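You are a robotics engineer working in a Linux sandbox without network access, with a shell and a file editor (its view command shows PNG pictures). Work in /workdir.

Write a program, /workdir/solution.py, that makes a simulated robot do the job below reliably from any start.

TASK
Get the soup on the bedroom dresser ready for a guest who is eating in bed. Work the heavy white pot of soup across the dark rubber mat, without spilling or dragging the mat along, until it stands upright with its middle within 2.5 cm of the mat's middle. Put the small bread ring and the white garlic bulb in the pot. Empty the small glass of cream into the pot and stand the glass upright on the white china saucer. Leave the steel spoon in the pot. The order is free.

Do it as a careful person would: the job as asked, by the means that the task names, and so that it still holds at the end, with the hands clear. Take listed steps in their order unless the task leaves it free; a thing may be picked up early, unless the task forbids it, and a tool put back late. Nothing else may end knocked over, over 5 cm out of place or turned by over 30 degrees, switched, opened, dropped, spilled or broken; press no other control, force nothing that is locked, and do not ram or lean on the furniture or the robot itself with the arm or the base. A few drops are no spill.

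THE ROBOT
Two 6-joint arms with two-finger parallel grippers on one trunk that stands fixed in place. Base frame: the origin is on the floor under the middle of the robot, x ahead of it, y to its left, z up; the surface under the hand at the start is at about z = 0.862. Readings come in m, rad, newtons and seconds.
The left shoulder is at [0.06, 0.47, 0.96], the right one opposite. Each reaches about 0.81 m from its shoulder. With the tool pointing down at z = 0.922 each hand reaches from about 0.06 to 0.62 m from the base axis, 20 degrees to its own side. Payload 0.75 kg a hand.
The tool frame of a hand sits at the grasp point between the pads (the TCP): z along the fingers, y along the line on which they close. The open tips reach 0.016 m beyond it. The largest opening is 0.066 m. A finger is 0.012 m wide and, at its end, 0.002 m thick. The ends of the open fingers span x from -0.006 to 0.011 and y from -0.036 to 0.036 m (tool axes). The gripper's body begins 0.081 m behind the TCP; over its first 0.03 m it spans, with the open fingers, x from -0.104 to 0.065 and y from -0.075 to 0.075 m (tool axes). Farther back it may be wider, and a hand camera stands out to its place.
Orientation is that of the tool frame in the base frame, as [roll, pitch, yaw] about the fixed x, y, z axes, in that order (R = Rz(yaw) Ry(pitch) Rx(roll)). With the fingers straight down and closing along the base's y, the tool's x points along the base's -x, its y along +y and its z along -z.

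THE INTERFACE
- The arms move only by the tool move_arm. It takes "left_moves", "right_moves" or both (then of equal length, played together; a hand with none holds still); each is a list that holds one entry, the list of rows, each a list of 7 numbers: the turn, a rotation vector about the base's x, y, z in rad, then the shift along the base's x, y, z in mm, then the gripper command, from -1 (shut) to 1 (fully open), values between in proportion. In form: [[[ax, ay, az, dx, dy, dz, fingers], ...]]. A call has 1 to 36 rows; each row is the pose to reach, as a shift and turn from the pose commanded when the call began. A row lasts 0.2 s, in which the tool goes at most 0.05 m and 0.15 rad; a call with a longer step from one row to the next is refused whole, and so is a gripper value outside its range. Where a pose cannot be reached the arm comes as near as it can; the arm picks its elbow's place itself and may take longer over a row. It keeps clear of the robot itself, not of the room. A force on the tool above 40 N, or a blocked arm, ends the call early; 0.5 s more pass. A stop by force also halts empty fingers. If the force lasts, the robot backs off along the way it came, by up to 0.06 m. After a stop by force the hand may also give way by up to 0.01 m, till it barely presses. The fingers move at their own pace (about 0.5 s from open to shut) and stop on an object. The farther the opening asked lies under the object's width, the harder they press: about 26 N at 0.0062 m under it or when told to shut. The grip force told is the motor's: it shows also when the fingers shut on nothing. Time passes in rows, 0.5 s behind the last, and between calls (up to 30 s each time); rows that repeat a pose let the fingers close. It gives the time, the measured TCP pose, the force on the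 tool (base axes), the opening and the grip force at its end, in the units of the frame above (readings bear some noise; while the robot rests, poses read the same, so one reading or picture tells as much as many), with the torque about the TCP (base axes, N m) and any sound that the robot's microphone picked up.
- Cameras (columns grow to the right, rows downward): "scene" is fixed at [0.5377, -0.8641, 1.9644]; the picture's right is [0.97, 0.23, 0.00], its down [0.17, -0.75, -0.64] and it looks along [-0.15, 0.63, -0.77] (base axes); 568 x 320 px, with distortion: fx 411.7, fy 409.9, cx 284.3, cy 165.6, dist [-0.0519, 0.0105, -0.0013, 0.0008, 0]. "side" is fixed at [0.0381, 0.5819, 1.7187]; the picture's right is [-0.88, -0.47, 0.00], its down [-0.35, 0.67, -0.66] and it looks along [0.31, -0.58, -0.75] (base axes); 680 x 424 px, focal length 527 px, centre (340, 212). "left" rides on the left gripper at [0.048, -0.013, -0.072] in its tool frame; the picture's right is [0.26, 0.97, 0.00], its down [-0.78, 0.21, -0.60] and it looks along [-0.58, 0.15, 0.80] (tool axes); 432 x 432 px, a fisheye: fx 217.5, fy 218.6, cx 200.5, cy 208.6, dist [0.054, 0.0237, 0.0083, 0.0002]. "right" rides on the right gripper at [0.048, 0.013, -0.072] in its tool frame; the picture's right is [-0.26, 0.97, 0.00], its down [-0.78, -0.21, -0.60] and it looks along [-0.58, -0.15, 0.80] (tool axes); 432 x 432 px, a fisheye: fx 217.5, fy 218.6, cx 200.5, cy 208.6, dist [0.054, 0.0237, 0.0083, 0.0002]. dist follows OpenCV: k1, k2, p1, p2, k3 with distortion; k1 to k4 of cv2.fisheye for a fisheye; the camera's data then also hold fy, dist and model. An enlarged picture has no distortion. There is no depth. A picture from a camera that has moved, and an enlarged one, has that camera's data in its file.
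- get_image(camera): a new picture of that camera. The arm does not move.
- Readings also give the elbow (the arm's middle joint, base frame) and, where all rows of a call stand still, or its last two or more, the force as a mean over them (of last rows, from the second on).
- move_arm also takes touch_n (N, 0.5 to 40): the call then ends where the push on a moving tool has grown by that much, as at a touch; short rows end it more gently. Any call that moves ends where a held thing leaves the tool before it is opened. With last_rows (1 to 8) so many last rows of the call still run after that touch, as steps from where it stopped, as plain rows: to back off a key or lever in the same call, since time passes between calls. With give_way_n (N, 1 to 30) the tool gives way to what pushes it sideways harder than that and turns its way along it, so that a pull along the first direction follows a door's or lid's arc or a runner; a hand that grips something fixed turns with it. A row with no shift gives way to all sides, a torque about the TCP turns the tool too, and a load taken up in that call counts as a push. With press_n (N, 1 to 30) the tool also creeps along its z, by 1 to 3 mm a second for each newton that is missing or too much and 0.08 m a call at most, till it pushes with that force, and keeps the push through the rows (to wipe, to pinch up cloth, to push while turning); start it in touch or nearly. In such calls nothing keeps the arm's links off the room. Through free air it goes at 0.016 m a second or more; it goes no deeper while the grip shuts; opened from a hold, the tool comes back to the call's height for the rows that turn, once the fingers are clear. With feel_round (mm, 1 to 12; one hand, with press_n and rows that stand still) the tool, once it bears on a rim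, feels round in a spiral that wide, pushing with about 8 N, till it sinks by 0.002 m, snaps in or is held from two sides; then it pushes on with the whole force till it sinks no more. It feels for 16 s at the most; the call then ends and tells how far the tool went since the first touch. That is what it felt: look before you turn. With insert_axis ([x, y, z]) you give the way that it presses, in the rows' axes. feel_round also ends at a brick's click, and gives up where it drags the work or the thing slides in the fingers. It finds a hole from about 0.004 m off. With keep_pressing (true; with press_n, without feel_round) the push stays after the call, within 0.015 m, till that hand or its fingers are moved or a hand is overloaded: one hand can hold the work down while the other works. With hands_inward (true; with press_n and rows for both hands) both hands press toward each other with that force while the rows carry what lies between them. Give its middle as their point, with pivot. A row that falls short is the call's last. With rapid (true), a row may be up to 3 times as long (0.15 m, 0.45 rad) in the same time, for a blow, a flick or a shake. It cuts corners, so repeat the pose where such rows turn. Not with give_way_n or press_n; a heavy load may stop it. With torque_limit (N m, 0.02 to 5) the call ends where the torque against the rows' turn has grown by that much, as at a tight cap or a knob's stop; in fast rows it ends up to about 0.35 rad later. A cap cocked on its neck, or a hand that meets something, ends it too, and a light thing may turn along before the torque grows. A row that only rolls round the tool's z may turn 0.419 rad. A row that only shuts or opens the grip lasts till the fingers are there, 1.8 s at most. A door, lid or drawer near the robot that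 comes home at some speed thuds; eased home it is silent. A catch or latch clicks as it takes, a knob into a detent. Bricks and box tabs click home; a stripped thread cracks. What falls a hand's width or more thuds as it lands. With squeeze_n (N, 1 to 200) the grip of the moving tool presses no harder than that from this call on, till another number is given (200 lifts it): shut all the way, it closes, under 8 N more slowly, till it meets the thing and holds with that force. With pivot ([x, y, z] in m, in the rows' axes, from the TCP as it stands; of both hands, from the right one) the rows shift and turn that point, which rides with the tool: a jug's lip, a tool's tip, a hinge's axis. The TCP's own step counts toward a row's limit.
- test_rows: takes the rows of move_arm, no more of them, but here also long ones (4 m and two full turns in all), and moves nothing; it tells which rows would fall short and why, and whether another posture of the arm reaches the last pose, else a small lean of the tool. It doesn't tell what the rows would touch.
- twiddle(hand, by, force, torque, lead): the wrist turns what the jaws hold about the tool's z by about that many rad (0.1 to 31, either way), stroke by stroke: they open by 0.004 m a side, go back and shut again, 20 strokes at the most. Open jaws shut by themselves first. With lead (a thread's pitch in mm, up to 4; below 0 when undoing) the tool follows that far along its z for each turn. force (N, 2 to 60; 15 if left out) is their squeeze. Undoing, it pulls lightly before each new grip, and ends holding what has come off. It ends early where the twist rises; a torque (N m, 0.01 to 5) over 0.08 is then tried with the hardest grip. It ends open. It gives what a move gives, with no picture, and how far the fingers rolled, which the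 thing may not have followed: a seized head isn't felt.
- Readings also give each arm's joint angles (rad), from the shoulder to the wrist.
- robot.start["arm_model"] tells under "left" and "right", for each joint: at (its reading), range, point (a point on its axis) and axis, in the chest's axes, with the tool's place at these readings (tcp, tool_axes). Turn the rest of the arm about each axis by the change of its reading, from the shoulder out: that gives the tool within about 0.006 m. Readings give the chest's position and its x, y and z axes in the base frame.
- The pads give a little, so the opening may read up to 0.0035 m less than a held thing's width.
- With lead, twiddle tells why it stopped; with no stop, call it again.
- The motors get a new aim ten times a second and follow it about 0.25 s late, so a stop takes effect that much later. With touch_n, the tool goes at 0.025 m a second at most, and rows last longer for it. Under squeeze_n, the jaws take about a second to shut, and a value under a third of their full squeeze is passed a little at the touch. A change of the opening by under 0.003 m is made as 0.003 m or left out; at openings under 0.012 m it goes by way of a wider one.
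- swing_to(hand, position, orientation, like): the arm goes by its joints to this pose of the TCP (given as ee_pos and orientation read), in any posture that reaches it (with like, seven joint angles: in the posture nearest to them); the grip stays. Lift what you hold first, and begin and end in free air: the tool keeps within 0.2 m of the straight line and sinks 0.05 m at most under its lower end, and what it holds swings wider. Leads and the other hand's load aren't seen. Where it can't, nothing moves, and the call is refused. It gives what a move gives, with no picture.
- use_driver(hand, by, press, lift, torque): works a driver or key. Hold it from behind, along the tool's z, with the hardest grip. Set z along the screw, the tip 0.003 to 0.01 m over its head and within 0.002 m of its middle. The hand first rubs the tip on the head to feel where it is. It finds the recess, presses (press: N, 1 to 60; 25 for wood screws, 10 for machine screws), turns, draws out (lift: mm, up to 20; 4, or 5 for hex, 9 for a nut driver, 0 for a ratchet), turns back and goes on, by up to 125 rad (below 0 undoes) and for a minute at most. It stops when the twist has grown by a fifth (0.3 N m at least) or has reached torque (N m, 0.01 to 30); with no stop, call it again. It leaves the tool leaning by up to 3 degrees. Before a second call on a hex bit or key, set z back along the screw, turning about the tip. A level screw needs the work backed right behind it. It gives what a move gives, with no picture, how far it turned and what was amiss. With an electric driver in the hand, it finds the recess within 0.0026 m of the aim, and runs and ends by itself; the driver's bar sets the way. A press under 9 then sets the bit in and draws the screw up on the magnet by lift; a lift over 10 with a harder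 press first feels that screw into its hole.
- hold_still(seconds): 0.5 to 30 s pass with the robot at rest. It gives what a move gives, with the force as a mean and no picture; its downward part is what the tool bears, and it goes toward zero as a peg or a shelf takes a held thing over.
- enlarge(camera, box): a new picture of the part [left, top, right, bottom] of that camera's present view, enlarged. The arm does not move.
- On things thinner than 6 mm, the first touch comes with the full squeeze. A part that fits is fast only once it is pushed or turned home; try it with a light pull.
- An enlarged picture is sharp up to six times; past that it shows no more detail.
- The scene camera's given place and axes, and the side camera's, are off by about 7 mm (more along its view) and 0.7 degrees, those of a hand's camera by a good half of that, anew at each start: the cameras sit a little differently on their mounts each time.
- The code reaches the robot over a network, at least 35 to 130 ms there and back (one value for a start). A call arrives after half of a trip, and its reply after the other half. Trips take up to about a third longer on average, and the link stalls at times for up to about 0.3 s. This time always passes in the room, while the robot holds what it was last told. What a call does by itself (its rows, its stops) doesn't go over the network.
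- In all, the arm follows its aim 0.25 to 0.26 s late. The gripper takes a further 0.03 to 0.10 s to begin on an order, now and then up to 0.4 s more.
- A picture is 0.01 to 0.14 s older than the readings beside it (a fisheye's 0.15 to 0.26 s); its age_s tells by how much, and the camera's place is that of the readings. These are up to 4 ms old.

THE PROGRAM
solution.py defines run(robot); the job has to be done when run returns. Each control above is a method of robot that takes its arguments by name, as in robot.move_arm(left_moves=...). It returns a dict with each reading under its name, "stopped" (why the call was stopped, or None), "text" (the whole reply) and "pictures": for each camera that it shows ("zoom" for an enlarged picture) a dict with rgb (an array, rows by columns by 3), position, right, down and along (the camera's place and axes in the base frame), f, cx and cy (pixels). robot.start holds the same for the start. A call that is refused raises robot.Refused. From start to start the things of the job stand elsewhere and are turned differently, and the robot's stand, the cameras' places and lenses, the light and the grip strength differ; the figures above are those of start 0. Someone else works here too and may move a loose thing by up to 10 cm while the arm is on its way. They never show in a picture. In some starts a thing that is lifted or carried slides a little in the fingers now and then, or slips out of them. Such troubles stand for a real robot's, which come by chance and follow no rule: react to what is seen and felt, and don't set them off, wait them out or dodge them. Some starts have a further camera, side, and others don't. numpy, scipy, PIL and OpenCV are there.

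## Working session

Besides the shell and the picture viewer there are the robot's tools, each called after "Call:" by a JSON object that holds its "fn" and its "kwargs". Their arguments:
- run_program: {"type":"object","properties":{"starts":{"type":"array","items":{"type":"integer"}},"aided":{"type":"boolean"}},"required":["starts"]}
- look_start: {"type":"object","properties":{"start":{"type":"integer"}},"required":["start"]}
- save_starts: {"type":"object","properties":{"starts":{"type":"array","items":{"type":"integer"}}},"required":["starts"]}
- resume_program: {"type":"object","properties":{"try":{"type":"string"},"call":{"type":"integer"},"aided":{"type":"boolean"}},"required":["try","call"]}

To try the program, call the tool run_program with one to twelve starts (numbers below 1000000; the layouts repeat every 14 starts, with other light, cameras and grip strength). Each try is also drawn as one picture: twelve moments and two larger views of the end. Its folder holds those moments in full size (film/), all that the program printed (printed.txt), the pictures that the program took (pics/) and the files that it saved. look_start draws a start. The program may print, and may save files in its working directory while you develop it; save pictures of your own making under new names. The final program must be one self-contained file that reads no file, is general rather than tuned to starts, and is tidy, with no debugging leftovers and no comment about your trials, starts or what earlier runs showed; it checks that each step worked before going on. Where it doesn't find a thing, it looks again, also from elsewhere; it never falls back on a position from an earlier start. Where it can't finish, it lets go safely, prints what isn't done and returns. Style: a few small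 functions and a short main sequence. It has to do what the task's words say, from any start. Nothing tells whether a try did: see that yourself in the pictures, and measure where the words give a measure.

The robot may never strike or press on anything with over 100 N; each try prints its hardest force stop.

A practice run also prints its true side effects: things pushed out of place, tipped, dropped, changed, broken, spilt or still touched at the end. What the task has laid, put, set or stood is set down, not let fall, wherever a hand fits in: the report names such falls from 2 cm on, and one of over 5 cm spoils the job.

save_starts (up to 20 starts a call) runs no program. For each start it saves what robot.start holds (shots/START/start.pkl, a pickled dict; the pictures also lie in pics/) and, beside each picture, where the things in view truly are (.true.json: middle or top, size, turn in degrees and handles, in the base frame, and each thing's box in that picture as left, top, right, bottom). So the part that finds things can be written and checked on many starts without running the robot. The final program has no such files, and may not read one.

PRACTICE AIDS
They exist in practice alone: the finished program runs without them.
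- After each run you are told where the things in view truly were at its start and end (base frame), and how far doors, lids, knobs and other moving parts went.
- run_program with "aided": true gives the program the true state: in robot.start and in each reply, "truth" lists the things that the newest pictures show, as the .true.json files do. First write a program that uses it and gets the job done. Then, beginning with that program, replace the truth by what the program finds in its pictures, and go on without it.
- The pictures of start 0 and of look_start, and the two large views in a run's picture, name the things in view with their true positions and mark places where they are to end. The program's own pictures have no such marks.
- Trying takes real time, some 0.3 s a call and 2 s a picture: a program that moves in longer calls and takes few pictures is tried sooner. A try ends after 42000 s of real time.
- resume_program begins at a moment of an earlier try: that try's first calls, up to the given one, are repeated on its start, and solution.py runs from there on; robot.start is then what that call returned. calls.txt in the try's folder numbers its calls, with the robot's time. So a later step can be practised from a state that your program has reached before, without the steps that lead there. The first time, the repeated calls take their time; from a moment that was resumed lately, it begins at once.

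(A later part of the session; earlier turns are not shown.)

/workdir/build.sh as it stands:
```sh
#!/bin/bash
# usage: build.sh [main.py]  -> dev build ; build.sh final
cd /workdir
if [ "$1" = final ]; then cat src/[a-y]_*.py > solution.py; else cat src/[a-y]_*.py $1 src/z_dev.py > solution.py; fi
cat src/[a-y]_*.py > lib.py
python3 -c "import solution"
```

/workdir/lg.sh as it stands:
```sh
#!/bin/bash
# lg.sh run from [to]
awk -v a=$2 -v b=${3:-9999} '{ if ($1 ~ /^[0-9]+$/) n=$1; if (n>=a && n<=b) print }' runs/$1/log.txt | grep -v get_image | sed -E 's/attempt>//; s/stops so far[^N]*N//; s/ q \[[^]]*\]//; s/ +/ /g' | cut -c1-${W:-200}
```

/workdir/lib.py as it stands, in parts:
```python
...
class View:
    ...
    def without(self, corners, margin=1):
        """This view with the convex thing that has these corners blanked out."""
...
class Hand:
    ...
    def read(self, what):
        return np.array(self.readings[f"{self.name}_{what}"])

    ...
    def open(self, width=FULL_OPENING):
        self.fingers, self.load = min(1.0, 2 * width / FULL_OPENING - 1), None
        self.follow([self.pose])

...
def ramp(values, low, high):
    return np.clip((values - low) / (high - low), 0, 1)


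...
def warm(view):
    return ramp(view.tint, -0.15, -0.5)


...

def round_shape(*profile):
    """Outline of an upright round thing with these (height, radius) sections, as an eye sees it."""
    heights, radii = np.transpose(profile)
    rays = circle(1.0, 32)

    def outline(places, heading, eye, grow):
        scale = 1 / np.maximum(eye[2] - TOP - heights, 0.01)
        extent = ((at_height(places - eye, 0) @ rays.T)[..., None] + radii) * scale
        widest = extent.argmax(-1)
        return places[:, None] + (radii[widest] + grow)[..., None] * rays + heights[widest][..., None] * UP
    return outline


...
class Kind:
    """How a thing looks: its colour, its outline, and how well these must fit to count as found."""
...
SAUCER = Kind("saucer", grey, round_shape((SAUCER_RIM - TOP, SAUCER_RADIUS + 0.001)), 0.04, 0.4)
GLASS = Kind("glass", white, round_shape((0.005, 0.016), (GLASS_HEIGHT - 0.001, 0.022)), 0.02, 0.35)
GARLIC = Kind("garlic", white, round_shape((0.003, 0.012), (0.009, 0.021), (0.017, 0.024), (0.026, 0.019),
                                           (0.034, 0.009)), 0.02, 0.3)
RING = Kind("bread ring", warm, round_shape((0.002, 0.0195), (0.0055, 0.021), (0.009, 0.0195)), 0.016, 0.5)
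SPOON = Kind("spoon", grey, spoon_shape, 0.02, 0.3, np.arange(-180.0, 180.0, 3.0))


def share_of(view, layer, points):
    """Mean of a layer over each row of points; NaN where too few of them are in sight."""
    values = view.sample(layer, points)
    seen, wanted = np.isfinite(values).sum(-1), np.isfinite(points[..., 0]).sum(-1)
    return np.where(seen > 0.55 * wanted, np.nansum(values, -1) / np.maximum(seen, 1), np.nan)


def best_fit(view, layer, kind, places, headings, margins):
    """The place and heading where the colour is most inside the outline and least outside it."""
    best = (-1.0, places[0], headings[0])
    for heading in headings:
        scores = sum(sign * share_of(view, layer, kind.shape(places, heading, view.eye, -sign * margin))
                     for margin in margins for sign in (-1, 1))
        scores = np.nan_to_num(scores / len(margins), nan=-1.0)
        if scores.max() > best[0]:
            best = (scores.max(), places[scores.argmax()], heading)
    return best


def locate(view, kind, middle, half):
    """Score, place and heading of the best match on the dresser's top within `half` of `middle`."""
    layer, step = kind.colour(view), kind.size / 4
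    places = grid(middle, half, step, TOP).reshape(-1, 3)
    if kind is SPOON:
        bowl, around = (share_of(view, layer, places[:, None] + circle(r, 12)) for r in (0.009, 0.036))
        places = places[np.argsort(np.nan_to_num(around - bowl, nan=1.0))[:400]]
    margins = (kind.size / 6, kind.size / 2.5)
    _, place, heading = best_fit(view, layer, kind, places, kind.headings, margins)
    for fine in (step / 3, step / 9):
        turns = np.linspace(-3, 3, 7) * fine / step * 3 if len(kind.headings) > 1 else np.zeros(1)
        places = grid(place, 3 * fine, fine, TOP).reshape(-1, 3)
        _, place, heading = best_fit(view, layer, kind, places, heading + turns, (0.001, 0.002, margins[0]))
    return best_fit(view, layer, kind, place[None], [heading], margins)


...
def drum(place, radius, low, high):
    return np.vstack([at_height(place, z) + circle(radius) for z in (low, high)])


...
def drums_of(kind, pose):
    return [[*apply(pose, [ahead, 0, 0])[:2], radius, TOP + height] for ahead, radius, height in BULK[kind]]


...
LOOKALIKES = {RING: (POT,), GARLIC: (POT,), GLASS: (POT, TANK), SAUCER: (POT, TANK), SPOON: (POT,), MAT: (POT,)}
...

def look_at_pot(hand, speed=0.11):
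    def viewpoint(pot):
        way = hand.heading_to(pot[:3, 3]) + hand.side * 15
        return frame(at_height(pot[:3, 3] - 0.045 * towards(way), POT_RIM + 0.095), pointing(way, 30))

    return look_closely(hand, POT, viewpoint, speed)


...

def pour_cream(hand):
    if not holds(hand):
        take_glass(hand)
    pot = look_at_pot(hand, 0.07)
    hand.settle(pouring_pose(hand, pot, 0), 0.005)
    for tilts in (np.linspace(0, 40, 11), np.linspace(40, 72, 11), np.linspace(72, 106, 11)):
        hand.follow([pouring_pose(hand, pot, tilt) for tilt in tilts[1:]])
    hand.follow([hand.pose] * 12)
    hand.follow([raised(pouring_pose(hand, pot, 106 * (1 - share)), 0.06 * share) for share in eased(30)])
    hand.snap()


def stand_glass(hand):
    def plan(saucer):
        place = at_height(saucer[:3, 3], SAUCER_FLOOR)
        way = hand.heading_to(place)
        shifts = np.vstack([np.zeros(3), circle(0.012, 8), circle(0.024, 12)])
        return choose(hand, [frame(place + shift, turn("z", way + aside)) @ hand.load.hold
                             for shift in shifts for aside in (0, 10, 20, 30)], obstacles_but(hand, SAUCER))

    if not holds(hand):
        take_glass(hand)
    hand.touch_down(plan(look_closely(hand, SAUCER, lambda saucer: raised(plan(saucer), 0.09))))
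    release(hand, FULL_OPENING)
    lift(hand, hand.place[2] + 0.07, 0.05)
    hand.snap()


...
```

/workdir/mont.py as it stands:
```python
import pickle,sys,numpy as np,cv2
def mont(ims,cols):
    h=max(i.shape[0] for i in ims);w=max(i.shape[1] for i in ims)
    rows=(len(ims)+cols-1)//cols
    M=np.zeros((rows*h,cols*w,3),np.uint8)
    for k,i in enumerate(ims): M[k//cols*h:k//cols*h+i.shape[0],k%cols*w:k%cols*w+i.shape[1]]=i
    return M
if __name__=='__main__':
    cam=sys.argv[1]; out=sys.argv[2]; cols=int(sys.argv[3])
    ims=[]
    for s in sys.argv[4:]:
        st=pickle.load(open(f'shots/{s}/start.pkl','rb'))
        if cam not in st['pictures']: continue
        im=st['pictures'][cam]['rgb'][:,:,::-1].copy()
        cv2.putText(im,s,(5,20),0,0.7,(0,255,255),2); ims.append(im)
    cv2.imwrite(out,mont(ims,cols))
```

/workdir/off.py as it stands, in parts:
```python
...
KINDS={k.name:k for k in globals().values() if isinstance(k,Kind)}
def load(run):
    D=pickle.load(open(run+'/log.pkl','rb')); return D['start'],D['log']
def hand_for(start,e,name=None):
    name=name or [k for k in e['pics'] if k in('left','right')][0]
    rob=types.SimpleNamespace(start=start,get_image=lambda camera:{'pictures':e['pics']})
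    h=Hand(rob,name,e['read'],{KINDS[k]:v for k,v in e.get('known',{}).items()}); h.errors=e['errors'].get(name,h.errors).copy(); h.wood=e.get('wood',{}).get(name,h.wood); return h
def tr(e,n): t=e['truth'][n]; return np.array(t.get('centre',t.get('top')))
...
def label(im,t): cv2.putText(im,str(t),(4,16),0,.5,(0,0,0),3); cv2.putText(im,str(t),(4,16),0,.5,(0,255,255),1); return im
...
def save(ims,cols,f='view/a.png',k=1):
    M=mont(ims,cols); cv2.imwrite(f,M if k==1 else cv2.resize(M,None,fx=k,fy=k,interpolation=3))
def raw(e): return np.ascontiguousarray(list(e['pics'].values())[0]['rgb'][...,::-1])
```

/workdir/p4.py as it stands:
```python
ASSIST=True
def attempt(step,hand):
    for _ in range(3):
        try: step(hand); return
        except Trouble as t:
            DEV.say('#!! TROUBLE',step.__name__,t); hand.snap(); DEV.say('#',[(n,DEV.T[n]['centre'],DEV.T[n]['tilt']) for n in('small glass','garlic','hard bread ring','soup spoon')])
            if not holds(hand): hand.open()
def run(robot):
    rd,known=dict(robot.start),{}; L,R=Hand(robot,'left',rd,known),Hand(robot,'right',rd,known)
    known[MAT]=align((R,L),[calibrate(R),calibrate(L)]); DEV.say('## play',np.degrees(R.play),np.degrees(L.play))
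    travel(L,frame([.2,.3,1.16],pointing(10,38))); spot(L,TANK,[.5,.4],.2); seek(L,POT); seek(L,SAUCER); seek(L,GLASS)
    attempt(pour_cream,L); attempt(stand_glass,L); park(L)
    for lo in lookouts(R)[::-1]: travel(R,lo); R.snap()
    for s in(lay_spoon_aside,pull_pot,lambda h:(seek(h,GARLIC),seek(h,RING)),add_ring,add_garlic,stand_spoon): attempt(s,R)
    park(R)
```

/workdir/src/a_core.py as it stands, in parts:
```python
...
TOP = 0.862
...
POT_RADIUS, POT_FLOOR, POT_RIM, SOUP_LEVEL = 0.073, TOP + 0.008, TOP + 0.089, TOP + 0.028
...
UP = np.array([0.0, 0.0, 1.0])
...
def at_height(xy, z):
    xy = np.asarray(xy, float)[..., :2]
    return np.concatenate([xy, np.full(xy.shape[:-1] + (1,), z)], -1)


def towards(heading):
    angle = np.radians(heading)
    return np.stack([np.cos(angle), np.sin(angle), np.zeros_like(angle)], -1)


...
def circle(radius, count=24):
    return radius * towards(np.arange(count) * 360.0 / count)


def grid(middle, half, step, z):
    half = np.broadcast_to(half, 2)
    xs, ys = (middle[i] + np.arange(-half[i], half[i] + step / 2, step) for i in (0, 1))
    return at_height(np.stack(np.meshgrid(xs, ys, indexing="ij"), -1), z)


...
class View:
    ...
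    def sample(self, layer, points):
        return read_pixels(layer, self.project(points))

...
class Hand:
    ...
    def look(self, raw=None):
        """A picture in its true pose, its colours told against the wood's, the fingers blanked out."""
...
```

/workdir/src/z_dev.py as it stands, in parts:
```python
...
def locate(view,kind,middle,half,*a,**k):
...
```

View /workdir/view/a.png

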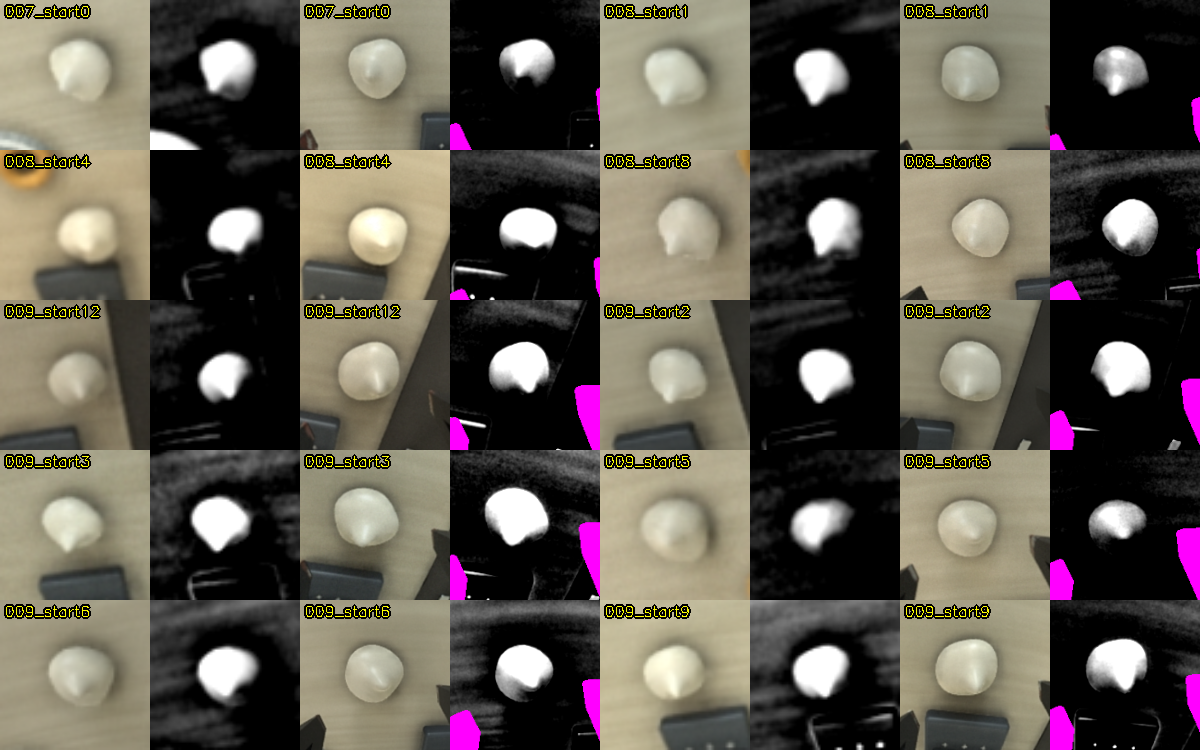

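```bash
cd /workdir && cat > g2.py <<'E'
from off import *
ims=[]
for run in ('runs/009_start5','runs/009_start9'):
    st,L=load(run)
    es=[e for e in L if 'right' in e['pics'] and e['who']=='snap'][:4]
    for e in es:
        ims.append(label(raw(e).copy(),e['n']))
save(ims,4,k=.75)
E
python3 g2.py
```

```text
(no output)
```

View /workdir/view/a.png

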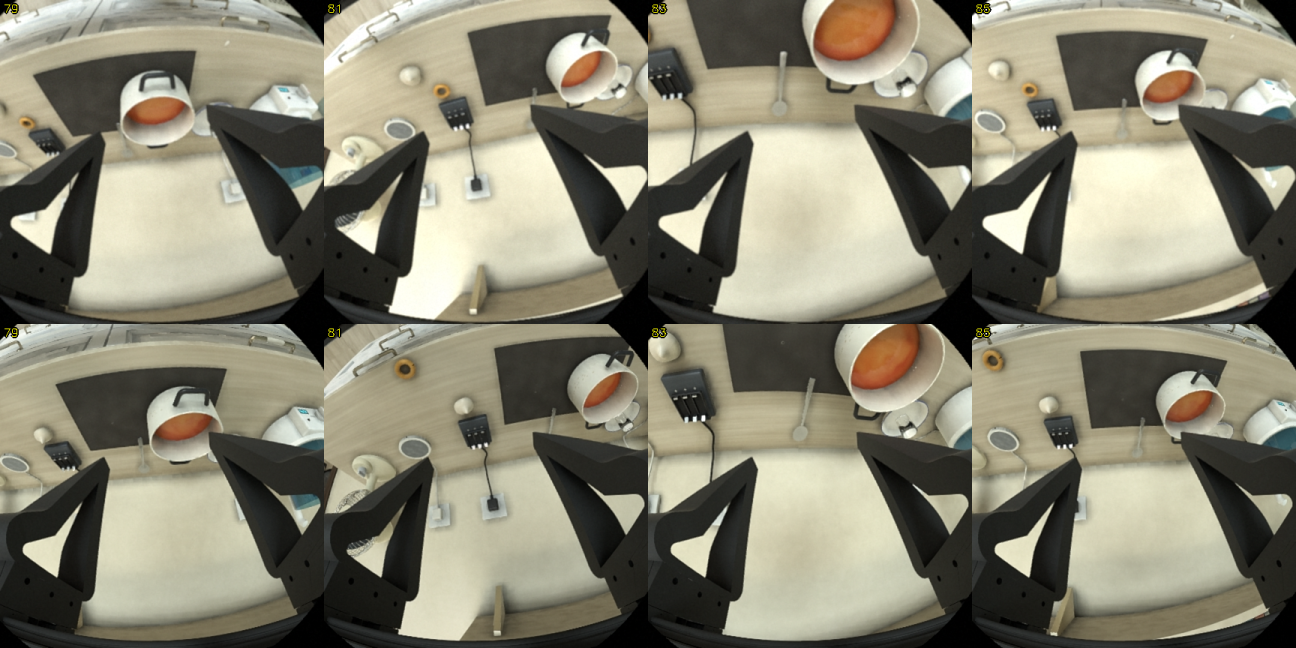

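```bash
cd /workdir && cat > g3.py <<'E'
from off import *
for run in sorted(glob.glob('runs/00[789]_*')):
    st,L=load(run)
    es=[e for e in L if any(l[0]=='garlic' for l in e.get('loc',[]))]
    out=run[5:]
    for e in (es[0],es[-1]):
        h=hand_for(st,e); v=h.look(); p=at_height(tr(e,'garlic'),TOP)
        s,q,_=locate(v,GARLIC,p,.02)
        P=np.vstack([GARLIC.shape(q[None],0,v.eye,g)[0] for g in(-.004,-.009,-.014)]); O=GARLIC.shape(q[None],0,v.eye,.008)[0]
        f=lambda l,P:'%5.2f %5.2f %5.2f'%tuple(np.nanpercentile(v.sample(l,P),[10,50,90]))
        out+=' | t '+f(v.tint,P)+' l '+f(v.light,P)+' out t %.2f l %.2f'%(np.nanmedian(v.sample(v.tint,O)),np.nanmedian(v.sample(v.light,O)))
        if e is es[0]:
            c=at_height(tr(e,'phone charging pad'),.873); out+=' PAD t %.2f l %.2f'%tuple(np.nanmedian(v.sample(l,c+circle(.02))) for l in(v.tint,v.light))
    print(out)
for run in sorted(glob.glob('runs/00[789]_*')):
    st,L=load(run)
    es=[e for e in L if any(l[0]=='spoon' for l in e.get('loc',[]))]
    out=run[5:]
    for e in (es[0],es[1],es[-1]):
        h=hand_for(st,e); v=h.look(); s,q,a=[l for l in e['loc'] if l[0]=='spoon'][0][3]
        P=q+.005*UP+circle(.009); O=q+circle(.04); H=q+.005*UP-np.linspace(.05,.15,20)[:,None]*towards(a)
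        out+=' | '+' '.join('%s %5.2f %5.2f'%(n,np.nanmedian(v.sample(v.tint,X)),np.nanmedian(v.sample(v.light,X))) for n,X in(('bowl',P),('out',O),('h',H)))
    print(out)
E
python3 g3.py
```

```text
007_start0 | t -0.01  0.05  0.08 l  0.05  0.17  0.31 out t -0.03 l -0.10 PAD t 0.18 l -0.24 | t -0.03  0.04  0.09 l -0.10  0.03  0.19 out t -0.03 l -0.21
008_start1 | t  0.00  0.05  0.08 l -0.03  0.19  0.29 out t -0.04 l -0.13 PAD t 0.16 l -0.29 | t -0.03  0.04  0.07 l -0.14  0.02  0.11 out t -0.05 l -0.28
008_start4 | t  0.00  0.08  0.12 l -0.05  0.19  0.31 out t -0.03 l -0.24 PAD t 0.17 l -0.29 | t -0.05  0.08  0.20 l -0.03  0.23  0.36 out t -0.02 l -0.13
008_start8 | t -0.01  0.05  0.08 l -0.01  0.12  0.30 out t -0.04 l -0.10 PAD t 0.17 l -0.22 | t -0.01  0.05  0.08 l  0.07  0.19  0.32 out t -0.04 l -0.09
009_start12 | t -0.02  0.06  0.09 l -0.18  0.14  0.24 out t -0.03 l -0.31 PAD t 0.17 l -0.32 | t -0.02  0.06  0.10 l -0.07  0.17  0.31 out t -0.03 l -0.23
009_start2 | t  0.01  0.06  0.08 l  0.11  0.25  0.36 out t -0.05 l -0.21 PAD t 0.16 l -0.20 | t -0.03  0.07  0.08 l -0.02  0.18  0.27 out t -0.05 l -0.22
009_start3 | t  0.04  0.09  0.12 l  0.09  0.29  0.36 out t -0.02 l -0.21 PAD t 0.18 l -0.27 | t  0.04  0.11  0.14 l  0.01  0.20  0.30 out t -0.01 l -0.17
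009_start5 | t -0.02  0.06  0.10 l -0.14  0.01  0.16 out t -0.02 l -0.16 PAD t 0.18 l -0.33 | t -0.03  0.04  0.09 l -0.18 -0.02  0.10 out t -0.03 l -0.22
009_start6 | t -0.00  0.07  0.10 l -0.02  0.20  0.33 out t -0.03 l -0.10 PAD t 0.19 l -0.26 | t -0.01  0.05  0.09 l  0.02  0.17  0.30 out t -0.03 l -0.08
009_start9 | t  0.00  0.07  0.09 l  0.03  0.29  0.40 out t -0.03 l -0.12 PAD t 0.18 l -0.18 | t -0.02  0.06  0.11 l -0.10  0.13  0.25 out t -0.02 l -0.15
007_start0 | bowl  0.26 -0.78 out  0.07 -0.52 h  0.18 -1.38 | bowl  0.19 -0.32 out -0.00 -0.37 h -0.03 -0.00 | bowl  0.05 -0.12 out  0.00 -0.18 h  0.07 -0.15
008_start1 | bowl  0.06 -0.19 out -0.05 -0.18 h  0.03 -0.25 | bowl  0.04 -0.20 out -0.06 -0.20 h  0.03 -0.24 | bowl  0.03 -0.24 out -0.03 -0.16 h  0.03 -0.24
008_start4 | bowl  0.06 -0.12 out -0.04 -0.10 h  0.03 -0.15 | bowl  0.04 -0.23 out -0.04 -0.21 h  0.03 -0.24 | bowl  0.04 -0.17 out -0.03 -0.10 h  0.04 -0.14
008_start8 | bowl  0.08 -0.03 out -0.03 -0.03 h  0.05 -0.16 | bowl  0.06 -0.22 out -0.03 -0.23 h  0.06 -0.33 | bowl  0.07 -0.08 out -0.04 -0.08 h  0.07 -0.03
009_start12 | bowl  0.07 -0.02 out -0.04 -0.02 h  0.04 -0.08 | bowl  0.04 -0.16 out -0.04 -0.13 h  0.06 -0.15 | bowl  0.03 -0.22 out -0.02 -0.16 h  0.05 -0.14
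009_start2 | bowl  0.04 -0.07 out -0.05 -0.06 h  0.02 -0.20 | bowl  0.02 -0.20 out -0.06 -0.20 h  0.04 -0.19 | bowl  0.02 -0.18 out -0.06 -0.24 h  0.05 -0.19
009_start3 | bowl  0.08 -0.15 out -0.01 -0.12 h  0.06 -0.16 | bowl  0.06 -0.20 out -0.02 -0.16 h  0.07 -0.20 | bowl  0.05 -0.18 out -0.01 -0.08 h  0.07 -0.10
009_start5 | bowl  0.08 -0.11 out -0.02 -0.08 h  0.05 -0.24 | bowl  0.05 -0.20 out -0.03 -0.16 h  0.08 -0.19 | bowl  0.04 -0.23 out -0.02 -0.11 h  0.07 -0.15
009_start6 | bowl  0.08 -0.04 out -0.02 -0.05 h  0.05 -0.06 | bowl  0.05 -0.11 out -0.04 -0.08 h  0.06 -0.08 | bowl  0.05 -0.18 out -0.02 -0.16 h  0.08 -0.06
009_start9 | bowl  0.08 -0.11 out -0.03 -0.15 h  0.06 -0.13 | bowl  0.05 -0.13 out -0.04 -0.15 h  0.05 -0.14 | bowl  0.05 -0.18 out -0.02 -0.14 h  0.06 -0.13
```

```bash
cd /workdir && cp -r src src_old && python3 - <<'E'
s=open('src/b_find.py').read()
s=s.replace('''def share_of(view, layer, points):
    """Mean of a layer over each row of points; NaN where too few of them are in sight."""
    values = view.sample(layer, points)
    seen, wanted = np.isfinite(values).sum(-1), np.isfinite(points[..., 0]).sum(-1)
    return np.where(seen > 0.55 * wanted, np.nansum(values, -1) / np.maximum(seen, 1), np.nan)
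''','''def contrast(view, layer, inside, outside):
    """For each row of points: along what share of it a layer drops outwards; -1 if too little is in sight."""
    drops = np.clip(view.sample(layer, inside) - view.sample(layer, outside), -1, 1)
    seen, wanted = np.isfinite(drops).sum(-1), np.isfinite(inside + outside)[..., 0].sum(-1)
    return np.where(seen > 0.55 * wanted, np.nansum(drops, -1) / np.maximum(seen, 1), -1)
''')
s=s.replace('''        scores = sum(sign * share_of(view, layer, kind.shape(places, heading, view.eye, -sign * margin))
                     for margin in margins for sign in (-1, 1))
        scores = np.nan_to_num(scores / len(margins), nan=-1.0)
''','''        scores = np.mean([contrast(view, layer, kind.shape(places, heading, view.eye, -margin),
                                   kind.shape(places, heading, view.eye, margin)) for margin in margins], 0)
''')
s=s.replace('''        bowl, around = (share_of(view, layer, places[:, None] + circle(r, 12)) for r in (0.009, 0.036))
        places = places[np.argsort(np.nan_to_num(around - bowl, nan=1.0))[:400]]
''','''        bowl, around = (places[:, None] + circle(radius, 12) for radius in (0.009, 0.036))
        places = places[np.argsort(-contrast(view, layer, bowl, around))[:400]]
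''')
s=s.replace('''def round_shape(''','''def steely(view):
    return 3 * ramp(view.tint, -0.08, 0.1) * ramp(view.tint, 0.2, 0.15) * ramp(view.light, -0.85, -0.55)


def ivory(view):
    return 5 * ramp(view.tint + 0.4 * view.light, -0.15, 0.15) * ramp(view.tint - 0.2 * view.light, 0.2, 0.15)


def round_shape(''',1)
s=s.replace('Kind("garlic", white','Kind("garlic", ivory').replace('Kind("spoon", grey','Kind("spoon", steely')
open('src/b_find.py','w').write(s)
E
cat > bench.py <<'E'
from off import *
import lib,multiprocessing as mp
TN={'pot':'small enamel pot','humidifier':'air humidifier','saucer':'saucer','glass':'small glass','garlic':'garlic','bread ring':'hard bread ring','spoon':'soup spoon'}
def one(a):
    run,name=a; kind=KINDS[name]; st,L=load(run); R=[]
    side='left' if name in('glass','saucer','humidifier') else 'right'
    for e in L:
        mine=[l for l in e.get('loc',[]) if l[0]==name]
        lookout=side in e['pics'] and (e['who']=='snap' and 70<e['n']<92 or 'seek' in e['who'])and name not in('pot','humidifier')
        if 'calibrate' in e['who'] or not(mine or lookout): continue
        h=hand_for(st,e); v=h.look(); t=e['truth'][TN[name]]; p=tr(e,TN[name])+(.0655*towards(t['yaw']+90.) if kind is SPOON else 0)
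        for o in LOOKALIKES.get(kind,()):
            for x,y,r,top in drums_of(o,h.known[o]) if o in h.known else (): v=v.without(drum([x,y],r+.003,TOP,top))
        s,q,hd=locate(v,kind,p,.02)
        cover=drum(p,{'saucer':.075,'pot':.08,'humidifier':.1}.get(name,.03),TOP,t['foot_top_z'][1]) if kind is not SPOON else np.vstack([drum(p,.03,TOP,TOP+.01),drum(p-.16*towards(t['yaw']+90.),.01,TOP,TOP+.01)])
        f,fq,_=locate(v.without(cover),kind,*(([.49,h.side*.2],[.22,.35]) if lookout else (p,.11)))
        R.append((run[5:],e['n'],lookout,s,*((q-p)[:2]*1e3),f,*fq[:2]))
    return R
if __name__=='__main__':
    runs=sorted(sum((glob.glob('runs/'+g+'_*') for g in sys.argv[1].split(',')),[]))
    for name in sys.argv[2:]:
        with mp.Pool(2) as P: R=sum(P.map(one,[(r,name) for r in runs]),[])
        for lo in(True,False):
            X=[r for r in R if r[2]==lo]
            if not X: continue
            A=np.array([r[3:] for r in X]); ok=A[:,0]>0
            print(name,'lookout' if lo else 'close',len(X),'unseen',(~ok).sum(),'true',np.percentile(A[ok,0],[0,10,25,50,100]).round(2),'false',np.percentile(A[:,3],[50,90,100]).round(2),'err mean',A[ok,1:3].mean(0).round(1),'sd',A[ok,1:3].std(0).round(1))
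            print('   low',[(r[0],r[1],round(float(r[3]),2)) for r in sorted([r for r in X if r[3]>0],key=lambda r:r[3])[:5]])
            print('   false',[(r[0],r[1],*np.round(r[6:],2).tolist()) for r in sorted(X,key=lambda r:-r[6])[:4]])
E
./build.sh p4.py; time python3 bench.py 008,009 garlic spoon 'bread ring' glass saucer pot humidifier
```

```text
garlic lookout 74 unseen 9 true [0.84 0.92 0.97 1.   1.  ] false [0.74 0.88 0.97] err mean [ 1.7 -1.8] sd [3.7 4. ]
   low [('009_start12', 84, 0.84), ('008_start4', 83, 0.85), ('008_start8', 77, 0.85), ('009_start3', 83, 0.88), ('009_start9', 83, 0.88)]
   false [('009_start2', 82, 0.97, 0.52, 0.15), ('009_start5', 83, 0.93, 0.66, -0.13), ('008_start8', 81, 0.9, 0.65, -0.11), ('008_start4', 83, 0.89, 0.66, -0.06)]
garlic close 9 unseen 0 true [0.94 0.95 0.95 1.   1.  ] false [0.47 0.6  0.63] err mean [ 1.9 -3. ] sd [3.7 4.1]
   low [('008_start1', 181, 0.94), ('009_start5', 177, 0.95), ('008_start4', 196, 0.95), ('009_start9', 239, 0.95), ('009_start2', 190, 1.0)]
   false [('009_start12', 246, 0.63, 0.36, -0.25), ('009_start3', 216, 0.6, 0.47, -0.26), ('009_start2', 190, 0.58, 0.36, -0.3), ('008_start8', 164, 0.57, 0.43, -0.3)]
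spoon lookout 74 unseen 6 true [0.75 0.89 0.91 0.94 1.  ] false [0.6  0.71 0.78] err mean [ 7.3 -2.1] sd [4.6 5.5]
   low [('009_start6', 81, 0.75), ('009_start2', 80, 0.82), ('008_start4', 132, 0.85), ('009_start5', 79, 0.85), ('008_start4', 131, 0.85)]
   false [('009_start6', 87, 0.78, 0.63, -0.35), ('009_start12', 82, 0.77, 0.43, -0.26), ('009_start2', 82, 0.75, 0.43, -0.31), ('009_start3', 178, 0.74, 0.27, 0.09)]
spoon close 24 unseen 0 true [0.84 0.87 0.89 0.92 0.99] false [0.43 0.46 0.53] err mean [ 7.9 -3.4] sd [4.6 5.3]
   low [('009_start6', 91, 0.84), ('009_start5', 209, 0.87), ('009_start3', 91, 0.87), ('008_start1', 85, 0.88), ('009_start6', 265, 0.88)]
   false [('008_start1', 105, 0.53, 0.73, -0.03), ('008_start8', 88, 0.48, 0.74, -0.17), ('009_start5', 91, 0.46, 0.74, -0.18), ('008_start8', 214, 0.46, 0.74, -0.4)]
bread ring lookout 74 unseen 13 true [0.83 0.89 0.9  0.91 0.96] false [-0.5   0.    0.01] err mean [ 4.9 -1.3] sd [3.6 3.7]
   low [('009_start5', 79, 0.83), ('009_start5', 137, 0.84), ('009_start5', 138, 0.85), ('009_start5', 81, 0.85), ('009_start5', 85, 0.86)]
   false [('009_start5', 81, 0.01, 0.47, -0.37), ('009_start2', 84, 0.0, 0.63, -0.37), ('008_start8', 81, 0.0, 0.63, -0.36), ('009_start9', 83, 0.0, 0.62, -0.29)]
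bread ring close 22 unseen 0 true [0.95 0.96 0.97 0.98 1.  ] false [-0.5  -0.45  0.02] err mean [ 2.8 -1.6] sd [4.3 5.1]
   low [('008_start4', 136, 0.95), ('008_start4', 163, 0.96), ('008_start1', 148, 0.96), ('008_start8', 136, 0.96), ('009_start5', 143, 0.96)]
   false [('008_start4', 150, 0.02, 0.4, -0.32), ('009_start2', 174, 0.0, 0.27, -0.49), ('009_start12', 142, -0.45, 0.33, -0.29), ('008_start4', 163, -0.47, 0.4, -0.32)]
glass lookout 30 unseen 0 true [0.8  0.85 0.91 0.92 0.97] false [0.42 0.47 0.51] err mean [ 4.6 -1.9] sd [2.9 4. ]
   low [('009_start5', 34, 0.8), ('009_start5', 36, 0.82), ('009_start5', 35, 0.82), ('009_start3', 34, 0.85), ('009_start3', 35, 0.89)]
   false [('009_start2', 34, 0.51, 0.38, 0.01), ('008_start4', 33, 0.47, 0.38, 0.01), ('009_start5', 34, 0.47, 0.39, 0.01), ('009_start9', 34, 0.47, 0.37, 0.0)]
glass close 9 unseen 0 true [0.69 0.73 0.79 0.83 0.91] false [0.23 0.63 0.66] err mean [ 2.9 -0.9] sd [3.4 3.9]
   low [('009_start5', 41, 0.69), ('009_start2', 40, 0.74), ('008_start8', 39, 0.79), ('009_start12', 41, 0.81), ('008_start1', 39, 0.83)]
   false [('009_start2', 40, 0.66, 0.42, 0.14), ('008_start1', 39, 0.62, 0.46, 0.22), ('009_start9', 41, 0.37, 0.5, 0.24), ('009_start5', 41, 0.3, 0.25, 0.14)]multiprocessing.pool.RemoteTraceback: 
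"""
Traceback (most recent call last):
  File "/workdir/bench.py", line 15, in one
    cover=drum(p,{'saucer':.075,'pot':.08,'humidifier':.1}.get(name,.03),TOP,t['foot_top_z'][1]) if kind is not SPOON else np.vstack([drum(p,.03,TOP,TOP+.01),drum(p-.16*towards(t['yaw']+90.),.01,TOP,TOP+.01)])
                                                                             ~^^^^^^^^^^^^^^
KeyError: 'foot_top_z'
"""

The above exception was the direct cause of the following exception:

Traceback (most recent call last):
  File "/workdir/bench.py", line 22, in <module>
    with mp.Pool(2) as P: R=sum(P.map(one,[(r,name) for r in runs]),[])
                                ~~~~~^^^^^^^^^^^^^^^^^^^^^^^^^^^^^^
KeyError: 'foot_top_z'

real	1m41.362s
user	3m7.475s
sys	0m4.068s
```

```bash
cd /workdir && sed -i "s/t\['foot_top_z'\]\[1\]/t.get('foot_top_z',[0,.885])[1]/" bench.py && python3 - <<'E'
s=open('src/b_find.py').read()
s=s.replace('''    return 5 * ramp(view.tint + 0.4 * view.light, -0.15, 0.15) * ramp(view.tint - 0.2 * view.light, 0.2, 0.15)
''','''    hue = ramp(view.tint, -0.15, 0.06) * ramp(view.tint - 0.2 * view.light, 0.2, 0.15)
    return 5 * hue * ramp(view.light, -0.35, 0.35)
''')
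open('src/b_find.py','w').write(s)
E
./build.sh p4.py; time python3 bench.py 008,009 garlic saucer pot humidifier
```

```text
garlic lookout 74 unseen 8 true [0.01 0.88 0.92 0.97 1.  ] false [0.53 0.71 0.86] err mean [ 2.2 -1.2] sd [4.7 5.3]
   low [('009_start5', 79, 0.01), ('008_start8', 77, 0.85), ('009_start2', 80, 0.86), ('009_start9', 87, 0.87), ('009_start5', 137, 0.87)]
   false [('009_start2', 82, 0.86, 0.52, 0.15), ('008_start8', 81, 0.79, 0.65, 0.12), ('009_start3', 137, 0.77, 0.64, -0.2), ('009_start9', 83, 0.76, 0.65, -0.07)]
garlic close 9 unseen 0 true [0.88 0.92 0.95 0.99 1.  ] false [0.44 0.5  0.56] err mean [ 1.9 -2.8] sd [3.7 4.1]
   low [('009_start5', 177, 0.88), ('009_start9', 239, 0.94), ('008_start1', 181, 0.95), ('008_start4', 196, 0.95), ('009_start2', 190, 0.99)]
   false [('009_start12', 246, 0.56, 0.36, -0.25), ('009_start2', 190, 0.49, 0.36, -0.3), ('008_start8', 164, 0.49, 0.43, -0.3), ('009_start3', 216, 0.45, 0.47, -0.26)]
saucer lookout 30 unseen 0 true [0.66 0.66 0.69 0.74 0.84] false [0.19 0.4  0.41] err mean [ 1.7 -1.9] sd [3.2 6.5]
   low [('008_start8', 34, 0.66), ('008_start8', 32, 0.66), ('008_start8', 33, 0.66), ('008_start8', 35, 0.66), ('008_start4', 32, 0.67)]
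   false [('008_start4', 33, 0.41, 0.42, 0.04), ('009_start3', 34, 0.4, 0.42, 0.03), ('008_start4', 32, 0.4, 0.42, 0.04), ('009_start6', 34, 0.4, 0.42, 0.03)]
saucer close 9 unseen 0 true [0.49 0.6  0.63 0.66 0.79] false [-0.39  0.28  0.33] err mean [ 7.9 -0.7] sd [3.9 6.1]
   low [('008_start8', 65, 0.49), ('008_start4', 64, 0.63), ('009_start12', 63, 0.63), ('009_start3', 63, 0.65), ('009_start5', 63, 0.66)]
   false [('008_start8', 65, 0.33, 0.76, 0.23), ('009_start12', 63, 0.26, 0.67, 0.26), ('009_start6', 63, 0.2, 0.68, 0.18), ('008_start1', 62, 0.1, 0.61, 0.2)]
pot close 90 unseen 0 true [0.48 0.68 0.82 0.88 0.99] false [0.   0.   0.43] err mean [8.6 2. ] sd [3.7 4.6]
   low [('008_start8', 240, 0.48), ('009_start5', 224, 0.48), ('009_start6', 306, 0.49), ('009_start2', 267, 0.49), ('009_start12', 293, 0.52)]
   false [('008_start1', 159, 0.43, 0.54, 0.02), ('008_start4', 175, 0.37, 0.53, 0.03), ('009_start5', 158, 0.33, 0.53, -0.06), ('009_start5', 34, 0.01, 0.31, 0.09)]
humidifier close 9 unseen 3 true [0.49 0.49 0.49 0.52 0.56] false [-1.  0.  0.] err mean [ 2.2 -2.6] sd [5.1 2.7]
   low [('009_start9', 32, 0.49), ('009_start6', 32, 0.49), ('009_start5', 32, 0.5), ('009_start12', 32, 0.54), ('009_start2', 32, 0.54)]
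   false [('008_start1', 32, 0.0, 0.55, 0.27), ('008_start8', 32, 0.0, 0.37, 0.22), ('008_start4', 32, -1.0, 0.37, 0.27), ('009_start12', 32, -1.0, 0.37, 0.27)]
real	0m22.579s
user	0m41.051s
sys	0m1.979s
```

```bash
cd /workdir && python3 - <<'E'
from off import *
for run in sorted(glob.glob('runs/00[89]_*')):
    st,L=load(run); last=None; out=[]
    for e in L:
        t=e['truth']['small enamel pot']; k=(*t['centre'][:2],t['yaw'])
        if last is None or np.abs(np.subtract(k,last)*[1,1,.001]).max()>.0015: out.append('%d %s %s'%(e['n'],e['who'][:22],k)); last=k
    print(run[5:],L[-1]['truth']['bar mat']['centre'][:2],' | '.join(out[1:]))
    c=[]
    for e in L:
        if 'pour_cream' in e['who'] and ('look_at_pot' in e['who'] or e['who'].endswith('pour_cream>snap')):
            v=hand_for(st,e).look(); p=at_height(tr(e,'small enamel pot'),SOUP_LEVEL); P=grid(p,.06,.005,SOUP_LEVEL).reshape(-1,3)
            w=v.sample(warm(v),P)>.9; c.append((int(w.sum()),np.round([np.median(v.sample(v.log_colour[...,i]-v.log_colour[...,0],P)[w]) for i in(1,2)],2).tolist()))
    s=[]
    for e in L:
        if e['who'].startswith(('stand_glass','attempt>stand_glass')) and e['who'].endswith('snap') and 'spot' not in e['who']:
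            h=hand_for(st,e); v=h.look(); p=tr(e,'saucer'); r=locate(v,SAUCER,p,.11); s.append((round(float(r[0]),2),((r[1]-p)[:2]*1e3).round().tolist()))
    print('    colour',c,'saucer',s)
E
```

```text
008_start1 [0.42, -0.051] 138 attempt>pull_pot>snap (0.419, -0.05, 0.0)
    colour [(482, [-0.7300000190734863, -0.9700000286102295]), (94, [-0.4699999988079071, -0.6600000262260437]), (137, [-0.6100000143051147, -0.9800000190734863]), (465, [-0.4300000071525574, -0.8500000238418579])] saucer [(-0.35, [30.0, 7.0]), (0.84, [7.0, -0.0])]
008_start4 [0.42, -0.05] 126 attempt>pull_pot>snap (0.419, -0.046, 0.0)
    colour [(469, [-0.7599999904632568, -1.100000023841858]), (103, [-0.6100000143051147, -0.800000011920929]), (80, [-0.5699999928474426, -0.9100000262260437]), (466, [-0.46000000834465027, -0.9300000071525574])] saucer [(0.33, [32.0, 16.0]), (0.84, [9.0, 10.0])]
008_start8 [0.42, -0.1] 126 attempt>pull_pot>snap (0.418, -0.098, 0.0) | 129 attempt>pull_pot>spot> (0.418, -0.096, 0.0)
    colour [(498, [-0.7799999713897705, -1.1100000143051147]), (101, [-0.5699999928474426, -0.7400000095367432]), (66, [-0.5600000023841858, -0.8899999856948853]), (515, [-0.44999998807907104, -0.9300000071525574])] saucer [(0.38, [-1.0, 9.0]), (0.64, [-1.0, 9.0])]
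009_start12 [0.42, -0.051] 131 pull_pot>snap (0.417, -0.05, 0.0)
    colour [(484, [-0.7799999713897705, -1.1399999856948853]), (504, [-0.44999998807907104, -0.8999999761581421])] saucer [(-0.32, [7.0, 10.0]), (0.84, [11.0, 2.0])]
009_start2 [0.42, -0.099] 136 pull_pot>snap (0.42, -0.101, 0.0)
    colour [(493, [-0.7699999809265137, -1.0700000524520874]), (460, [-0.46000000834465027, -0.8999999761581421])] saucer [(-0.36, [20.0, 7.0]), (0.86, [6.0, -1.0])]
009_start3 [0.42, -0.051] 131 pull_pot>snap (0.416, -0.05, 1.0) | 216 add_garlic>take_food>l (0.43, -0.036, 7.0)
    colour [(435, [-0.7799999713897705, -1.0800000429153442]), (478, [-0.46000000834465027, -0.8899999856948853])] saucer [(-0.36, [38.0, -1.0]), (0.89, [11.0, -7.0])]
009_start5 [0.42, -0.101] 132 pull_pot>snap (0.412, -0.102, 2.0) | 135 pull_pot>spot>look>sna (0.412, -0.1, 2.0)
    colour [(425, [-0.7699999809265137, -1.0700000524520874]), (486, [-0.4300000071525574, -0.8999999761581421])] saucer [(-0.38, [39.0, 3.0]), (0.8, [17.0, -9.0])]
009_start6 [0.42, -0.051] 130 pull_pot>snap (0.415, -0.051, 0.0)
    colour [(453, [-0.7599999904632568, -1.0199999809265137]), (509, [-0.4099999964237213, -0.8700000047683716])] saucer [(0.2, [42.0, 13.0]), (0.82, [11.0, -7.0])]
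009_start9 [0.42, -0.051] 134 pull_pot>snap (0.418, -0.05, 1.0)
    colour [(477, [-0.75, -1.0299999713897705]), (534, [-0.4699999988079071, -0.9100000262260437])] saucer [(-0.36, [19.0, -3.0]), (0.86, [11.0, -6.0])]
```

```bash
cd /workdir && W=160 ./lg.sh 009_start3 190 216 | sed 's/look_at_pot>look_closely>//'; W=150 ./lg.sh 009_start3 222 240 | sed 's/look_at_pot>look_closely>//'
```

```text
190 298.1 add_ring>take_food>touch_down r 1 d [-2.0, -1.0, -4.0] tip [ 0.3293 -0.3319 0.8645] e [-3, 0, -2] F [2.8, -0.3, 6.9] o 0.066 0.1
191 298.9 add_ring>take_food>touch_down r 1 d [-1.1, -0.6, -4.0] tip [ 0.3292 -0.3317 0.8633] e [0, 0, 1] F [2.4, -0.3, 20.9] o 0.0656 0.2
192 299.7 add_ring>take_food>touch_down r 1 d [-0.4, -0.2, -2.8] tip [ 0.3293 -0.3316 0.8633] e [0, 0, 2] F [0.0, -1.6, 29.1] o 0.0656 0.0
193 300.5 add_ring>take_food>touch_down r 1 d [-0.4, -0.2, -2.8] tip [ 0.3295 -0.3314 0.8632] e [0, 0, 2] F [-0.6, -2.2, 36.6] o 0.0656 0.1
194 301.3 add_ring>take_food>touch_down r 1 d [0.0, 0.0, 4.2] tip [ 0.3293 -0.3315 0.8634] e [0, 0, -4] F [-1.5, -2.0, 17.5] o 0.0656 0.0
195 307.3 add_ring>take_food>grasp>shut r 3 d [0.0, 0.0, 0.0] tip [ 0.3281 -0.3299 0.8634] e [-1, 2, 0] F [-2.7, -0.7, 15.5] o 0.049 7.7
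196 309.1 add_ring>take_food>grasp>lift r 6 d [3.9, 2.0, 38.3] tip [ 0.3261 -0.334 0.8849] e [-2, -4, -8] F [-0.2, -1.0, -9.8] o 0.0445 8.9
198 311.6 add_ring>lay_in_pot>travel>lift r 9 d [0.0, 0.0, 132.1] tip [ 0.3305 -0.3327 1.0158] e [4, 1, -1] F [-0.4, -0.2, -7.9] o 0.04
199 315.7 add_ring>lay_in_pot>travel r 14 d [60.6, 258.9, 19.7] tip [ 0.4043 -0.0735 1.0389] e [16, 4, -7] F [3.7, 5.4, 5.1] o 0.0258 0
#!! TROUBLE add_ring the right hand was stopped in row 14 (right hand): the held thing left the tool; the commanded pose is now the measured one
# [('small glass', [0.516, 0.197, 0.894], 0), ('garlic', [0.42, -0.29, 0.882], 10), ('hard bread ring', [0.45, -0.016, 0.889], 0), ('soup spoon', [0.585, -0.185
# locate pot 0.86 [ 0.4249 -0.0511] 0.0 err [ 9. -2.] z 0.908 yaw 1.0 tilt 0
202 318.7 add_garlic>lay_in_pot>settle r 11 d [15.9, 17.3, -44.3] tip [ 0.4124 -0.059 0.9963] e [-6, -1, -3] F [-14.5, -15.1, -6.4] o 0.0 0.1
203 320.5 add_garlic>lay_in_pot>settle r 6 d [12.6, 8.2, -16.5] tip [ 0.4239 -0.0523 0.9792] e [-1, -1, -2] F [-16.7, -16.0, -7.2] o 0.0 0.0
204 321.9 add_garlic>lay_in_pot>settle r 4 d [-1.3, 4.8, -29.9] tip [ 0.4253 -0.0464 0.9532] e [0, -1, -4] F [3.9, 3.3, 6.5] o 0.0 0.1
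205 323.3 add_garlic>lay_in_pot>settle r 4 d [0.5, 7.3, -19.1] tip [ 0.4259 -0.0387 0.934 ] e [0, 0, -4] F [3.6, 3.3, 6.7] o 0.0 0.1
206 324.7 add_garlic>lay_in_pot>settle r 4 d [0.5, 6.0, -25.8] tip [ 0.4267 -0.0343 0.9073] e [0, -2, -7] F [-6.4, -6.3, 1.9] o 0.0 0.1
207 326.1 add_garlic>lay_in_pot>settle r 4 d [-0.1, 7.0, -19.0] tip [ 0.4268 -0.0289 0.886 ] e [-1, -3, -9] F [-10.5, -11.2, 1.1] o 0.0 0.2
208 327.5 add_garlic>lay_in_pot>settle r 3 d [3.0, 5.1, 21.6] tip [ 0.4287 -0.0237 0.8932] e [1, 3, -2] F [-3.3, -3.5, -3.8] o 0.0 0.1
#!! TROUBLE add_garlic the bread ring has slipped out
# [('small glass', [0.516, 0.197, 0.894], 0), ('garlic', [0.42, -0.29, 0.882], 10), ('hard bread ring', [0.45, -0.016, 0.889], 0), ('soup spoon', [0.585, -0.185
210 328.8 open r 1 d [0.0, 0.0, 0.0] tip [ 0.4281 -0.0223 0.8937] e [-1, 1, 1] F [5.3, 4.4, -1.7] o 0.0649 0.2
211 329.6 add_garlic>take_food>open r 1 d [0.0, 0.0, 0.0] tip [ 0.4281 -0.0223 0.8937] e [0, 0, 0] F [4.6, 4.5, -2.7] o 0.0646 0.0
212 331.9 add_garlic>take_food>look_closely>travel>lift r 8 d [-11.0, -11.7, 128.6] tip [ 0.4211 -0.0311 1.0143] e [6, 5, -3] F [-1.9, -3.0, -8.4] o 0.066 0.1
213 335.6 add_garlic>take_food>look_closely>travel r 16 d [-3.3, -265.0, 2.7] tip [ 0.413 -0.2965 1.0356] e [-5, 0, 19] F [13.5, 8.0, 4.6] o 0.066 0.0
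214 337.9 add_garlic>take_food>look_closely>travel>settle r 8 d [3.8, 0.3, -81.6] tip [ 0.4135 -0.2977 0.9658] e [-3, -2, 12] F [1.0, 2.0, 5.7] o 0.066 0.1
215 339.4 add_garlic>take_food>look_closely>travel>settle r 5 d [0.8, -0.1, -35.5] tip [ 0.4127 -0.2979 0.9303] e [-5, -2, -4] F [1.0, 1.0, 6.7] o 0.066 0.1
# locate garlic 0.75 [ 0.4178 -0.2989] 0.0 err [-2. -9.] z 0.882 yaw 112.0 tilt 10
222 349.4 add_garlic>take_food>grasp>lift r 6 d [3.5, 1.7, 41.2] tip [ 0.4141 -0.3012 0.8953] e [-1, -1, -4] F [-0.7, -0.4, -10.1] o 0.0445 8.3
224 351.7 add_garlic>lay_in_pot>travel>lift r 8 d [0.0, 0.0, 121.7] tip [ 0.4187 -0.2984 1.0185] e [5, 3, 2] F [-0.6, -0.4, -
225 354.9 add_garlic>lay_in_pot>travel r 13 d [-27.9, 226.7, 19.8] tip [ 0.4018 -0.0719 1.0457] e [14, 4, 0] F [-8.8, -13.1, 
# locate pot 0.85 [ 0.4416 -0.0411] 0.0 err [12. -5.] z 0.908 yaw 7.0 tilt 0
227 357.8 add_garlic>lay_in_pot>settle r 11 d [33.0, 26.4, -58.1] tip [ 0.4283 -0.0445 0.9862] e [-4, 4, -11] F [-17.5, -16.1, -7.7] o 0.0445 7.9
228 359.4 add_garlic>lay_in_pot>settle r 5 d [15.8, 6.0, -15.0] tip [ 0.443 -0.0398 0.9702] e [1, 1, -11] F [-19.4, -18.7, -7.9] o 0.0445 7.6
229 360.6 add_garlic>lay_in_pot>settle r 3 d [-1.5, -1.2, 15.6] tip [ 0.4435 -0.0408 0.9771] e [2, 0, -4] F [-12.1, -12.1, -8.5] o 0.0445 8.3
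230 362.1 add_garlic>lay_in_pot>settle r 4 d [-0.4, 6.0, -35.5] tip [ 0.4448 -0.0355 0.9576] e [2, -1, 0] F [4.0, 2.3, 6.2] o 0.0445 7.8
231 363.4 add_garlic>lay_in_pot>settle r 4 d [-1.8, 6.9, -20.2] tip [ 0.4421 -0.0287 0.9367] e [-1, 0, -2] F [3.8, 3.1, 6.8] o 0.0445 7.6
232 364.9 add_garlic>lay_in_pot>settle r 4 d [1.1, 6.5, -24.1] tip [ 0.4426 -0.0219 0.9107] e [-1, 0, -3] F [-0.7, -2.4, 4.3] o 0.0445 8.1
233 366.3 add_garlic>lay_in_pot>settle r 4 d [1.4, 5.1, -22.0] tip [ 0.4443 -0.0171 0.8883] e [0, -1, -7] F [-4.6, -5.4, 1.4] o 0.0445 7.8
235 367.4 add_garlic>lay_in_pot>release>open r 1 d [0.0, 0.0, 0.0] tip [ 0.4443 -0.016 0.8888] e [0, 1, 1] F [2.4, 2.6, 5.5] o 0.0534 0.0
236 369.5 add_garlic>lay_in_pot r 7 d [0.6, -10.7, 64.8] tip [ 0.4434 -0.0263 0.9255] e [0, 2, -13] F [-2.2, -0.8, -8.6] o 0.0534 0.1
237 371.5 add_garlic>lay_in_pot r 7 d [0.3, -12.6, 61.7] tip [ 0.4456 -0.0359 0.9874] e [4, 5, 6] F [-1.7, -0.4, -8.9] o 0.0534 0.1
238 372.5 add_garlic>lay_in_pot>open r 1 d [0.0, 0.0, 0.0] tip [ 0.4461 -0.0362 0.9894] e [0, 0, 2] F [10.9, 11.2, 0.2] o 0.0656 0.1
239 373.9 add_garlic>lay_in_pot>travel>lift r 4 d [-12.2, -12.0, 28.5] tip [ 0.4368 -0.0467 1.0211] e [3, 1, 4] F [6.2, 6.0, 
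240 377.3 add_garlic>lay_in_pot>travel r 14 d [-32.8, -19.1, 24.9] tip [ 0.4101 -0.0642 1.0548] e [6, 2, 9] F [12.3, 17.2, 5.
```

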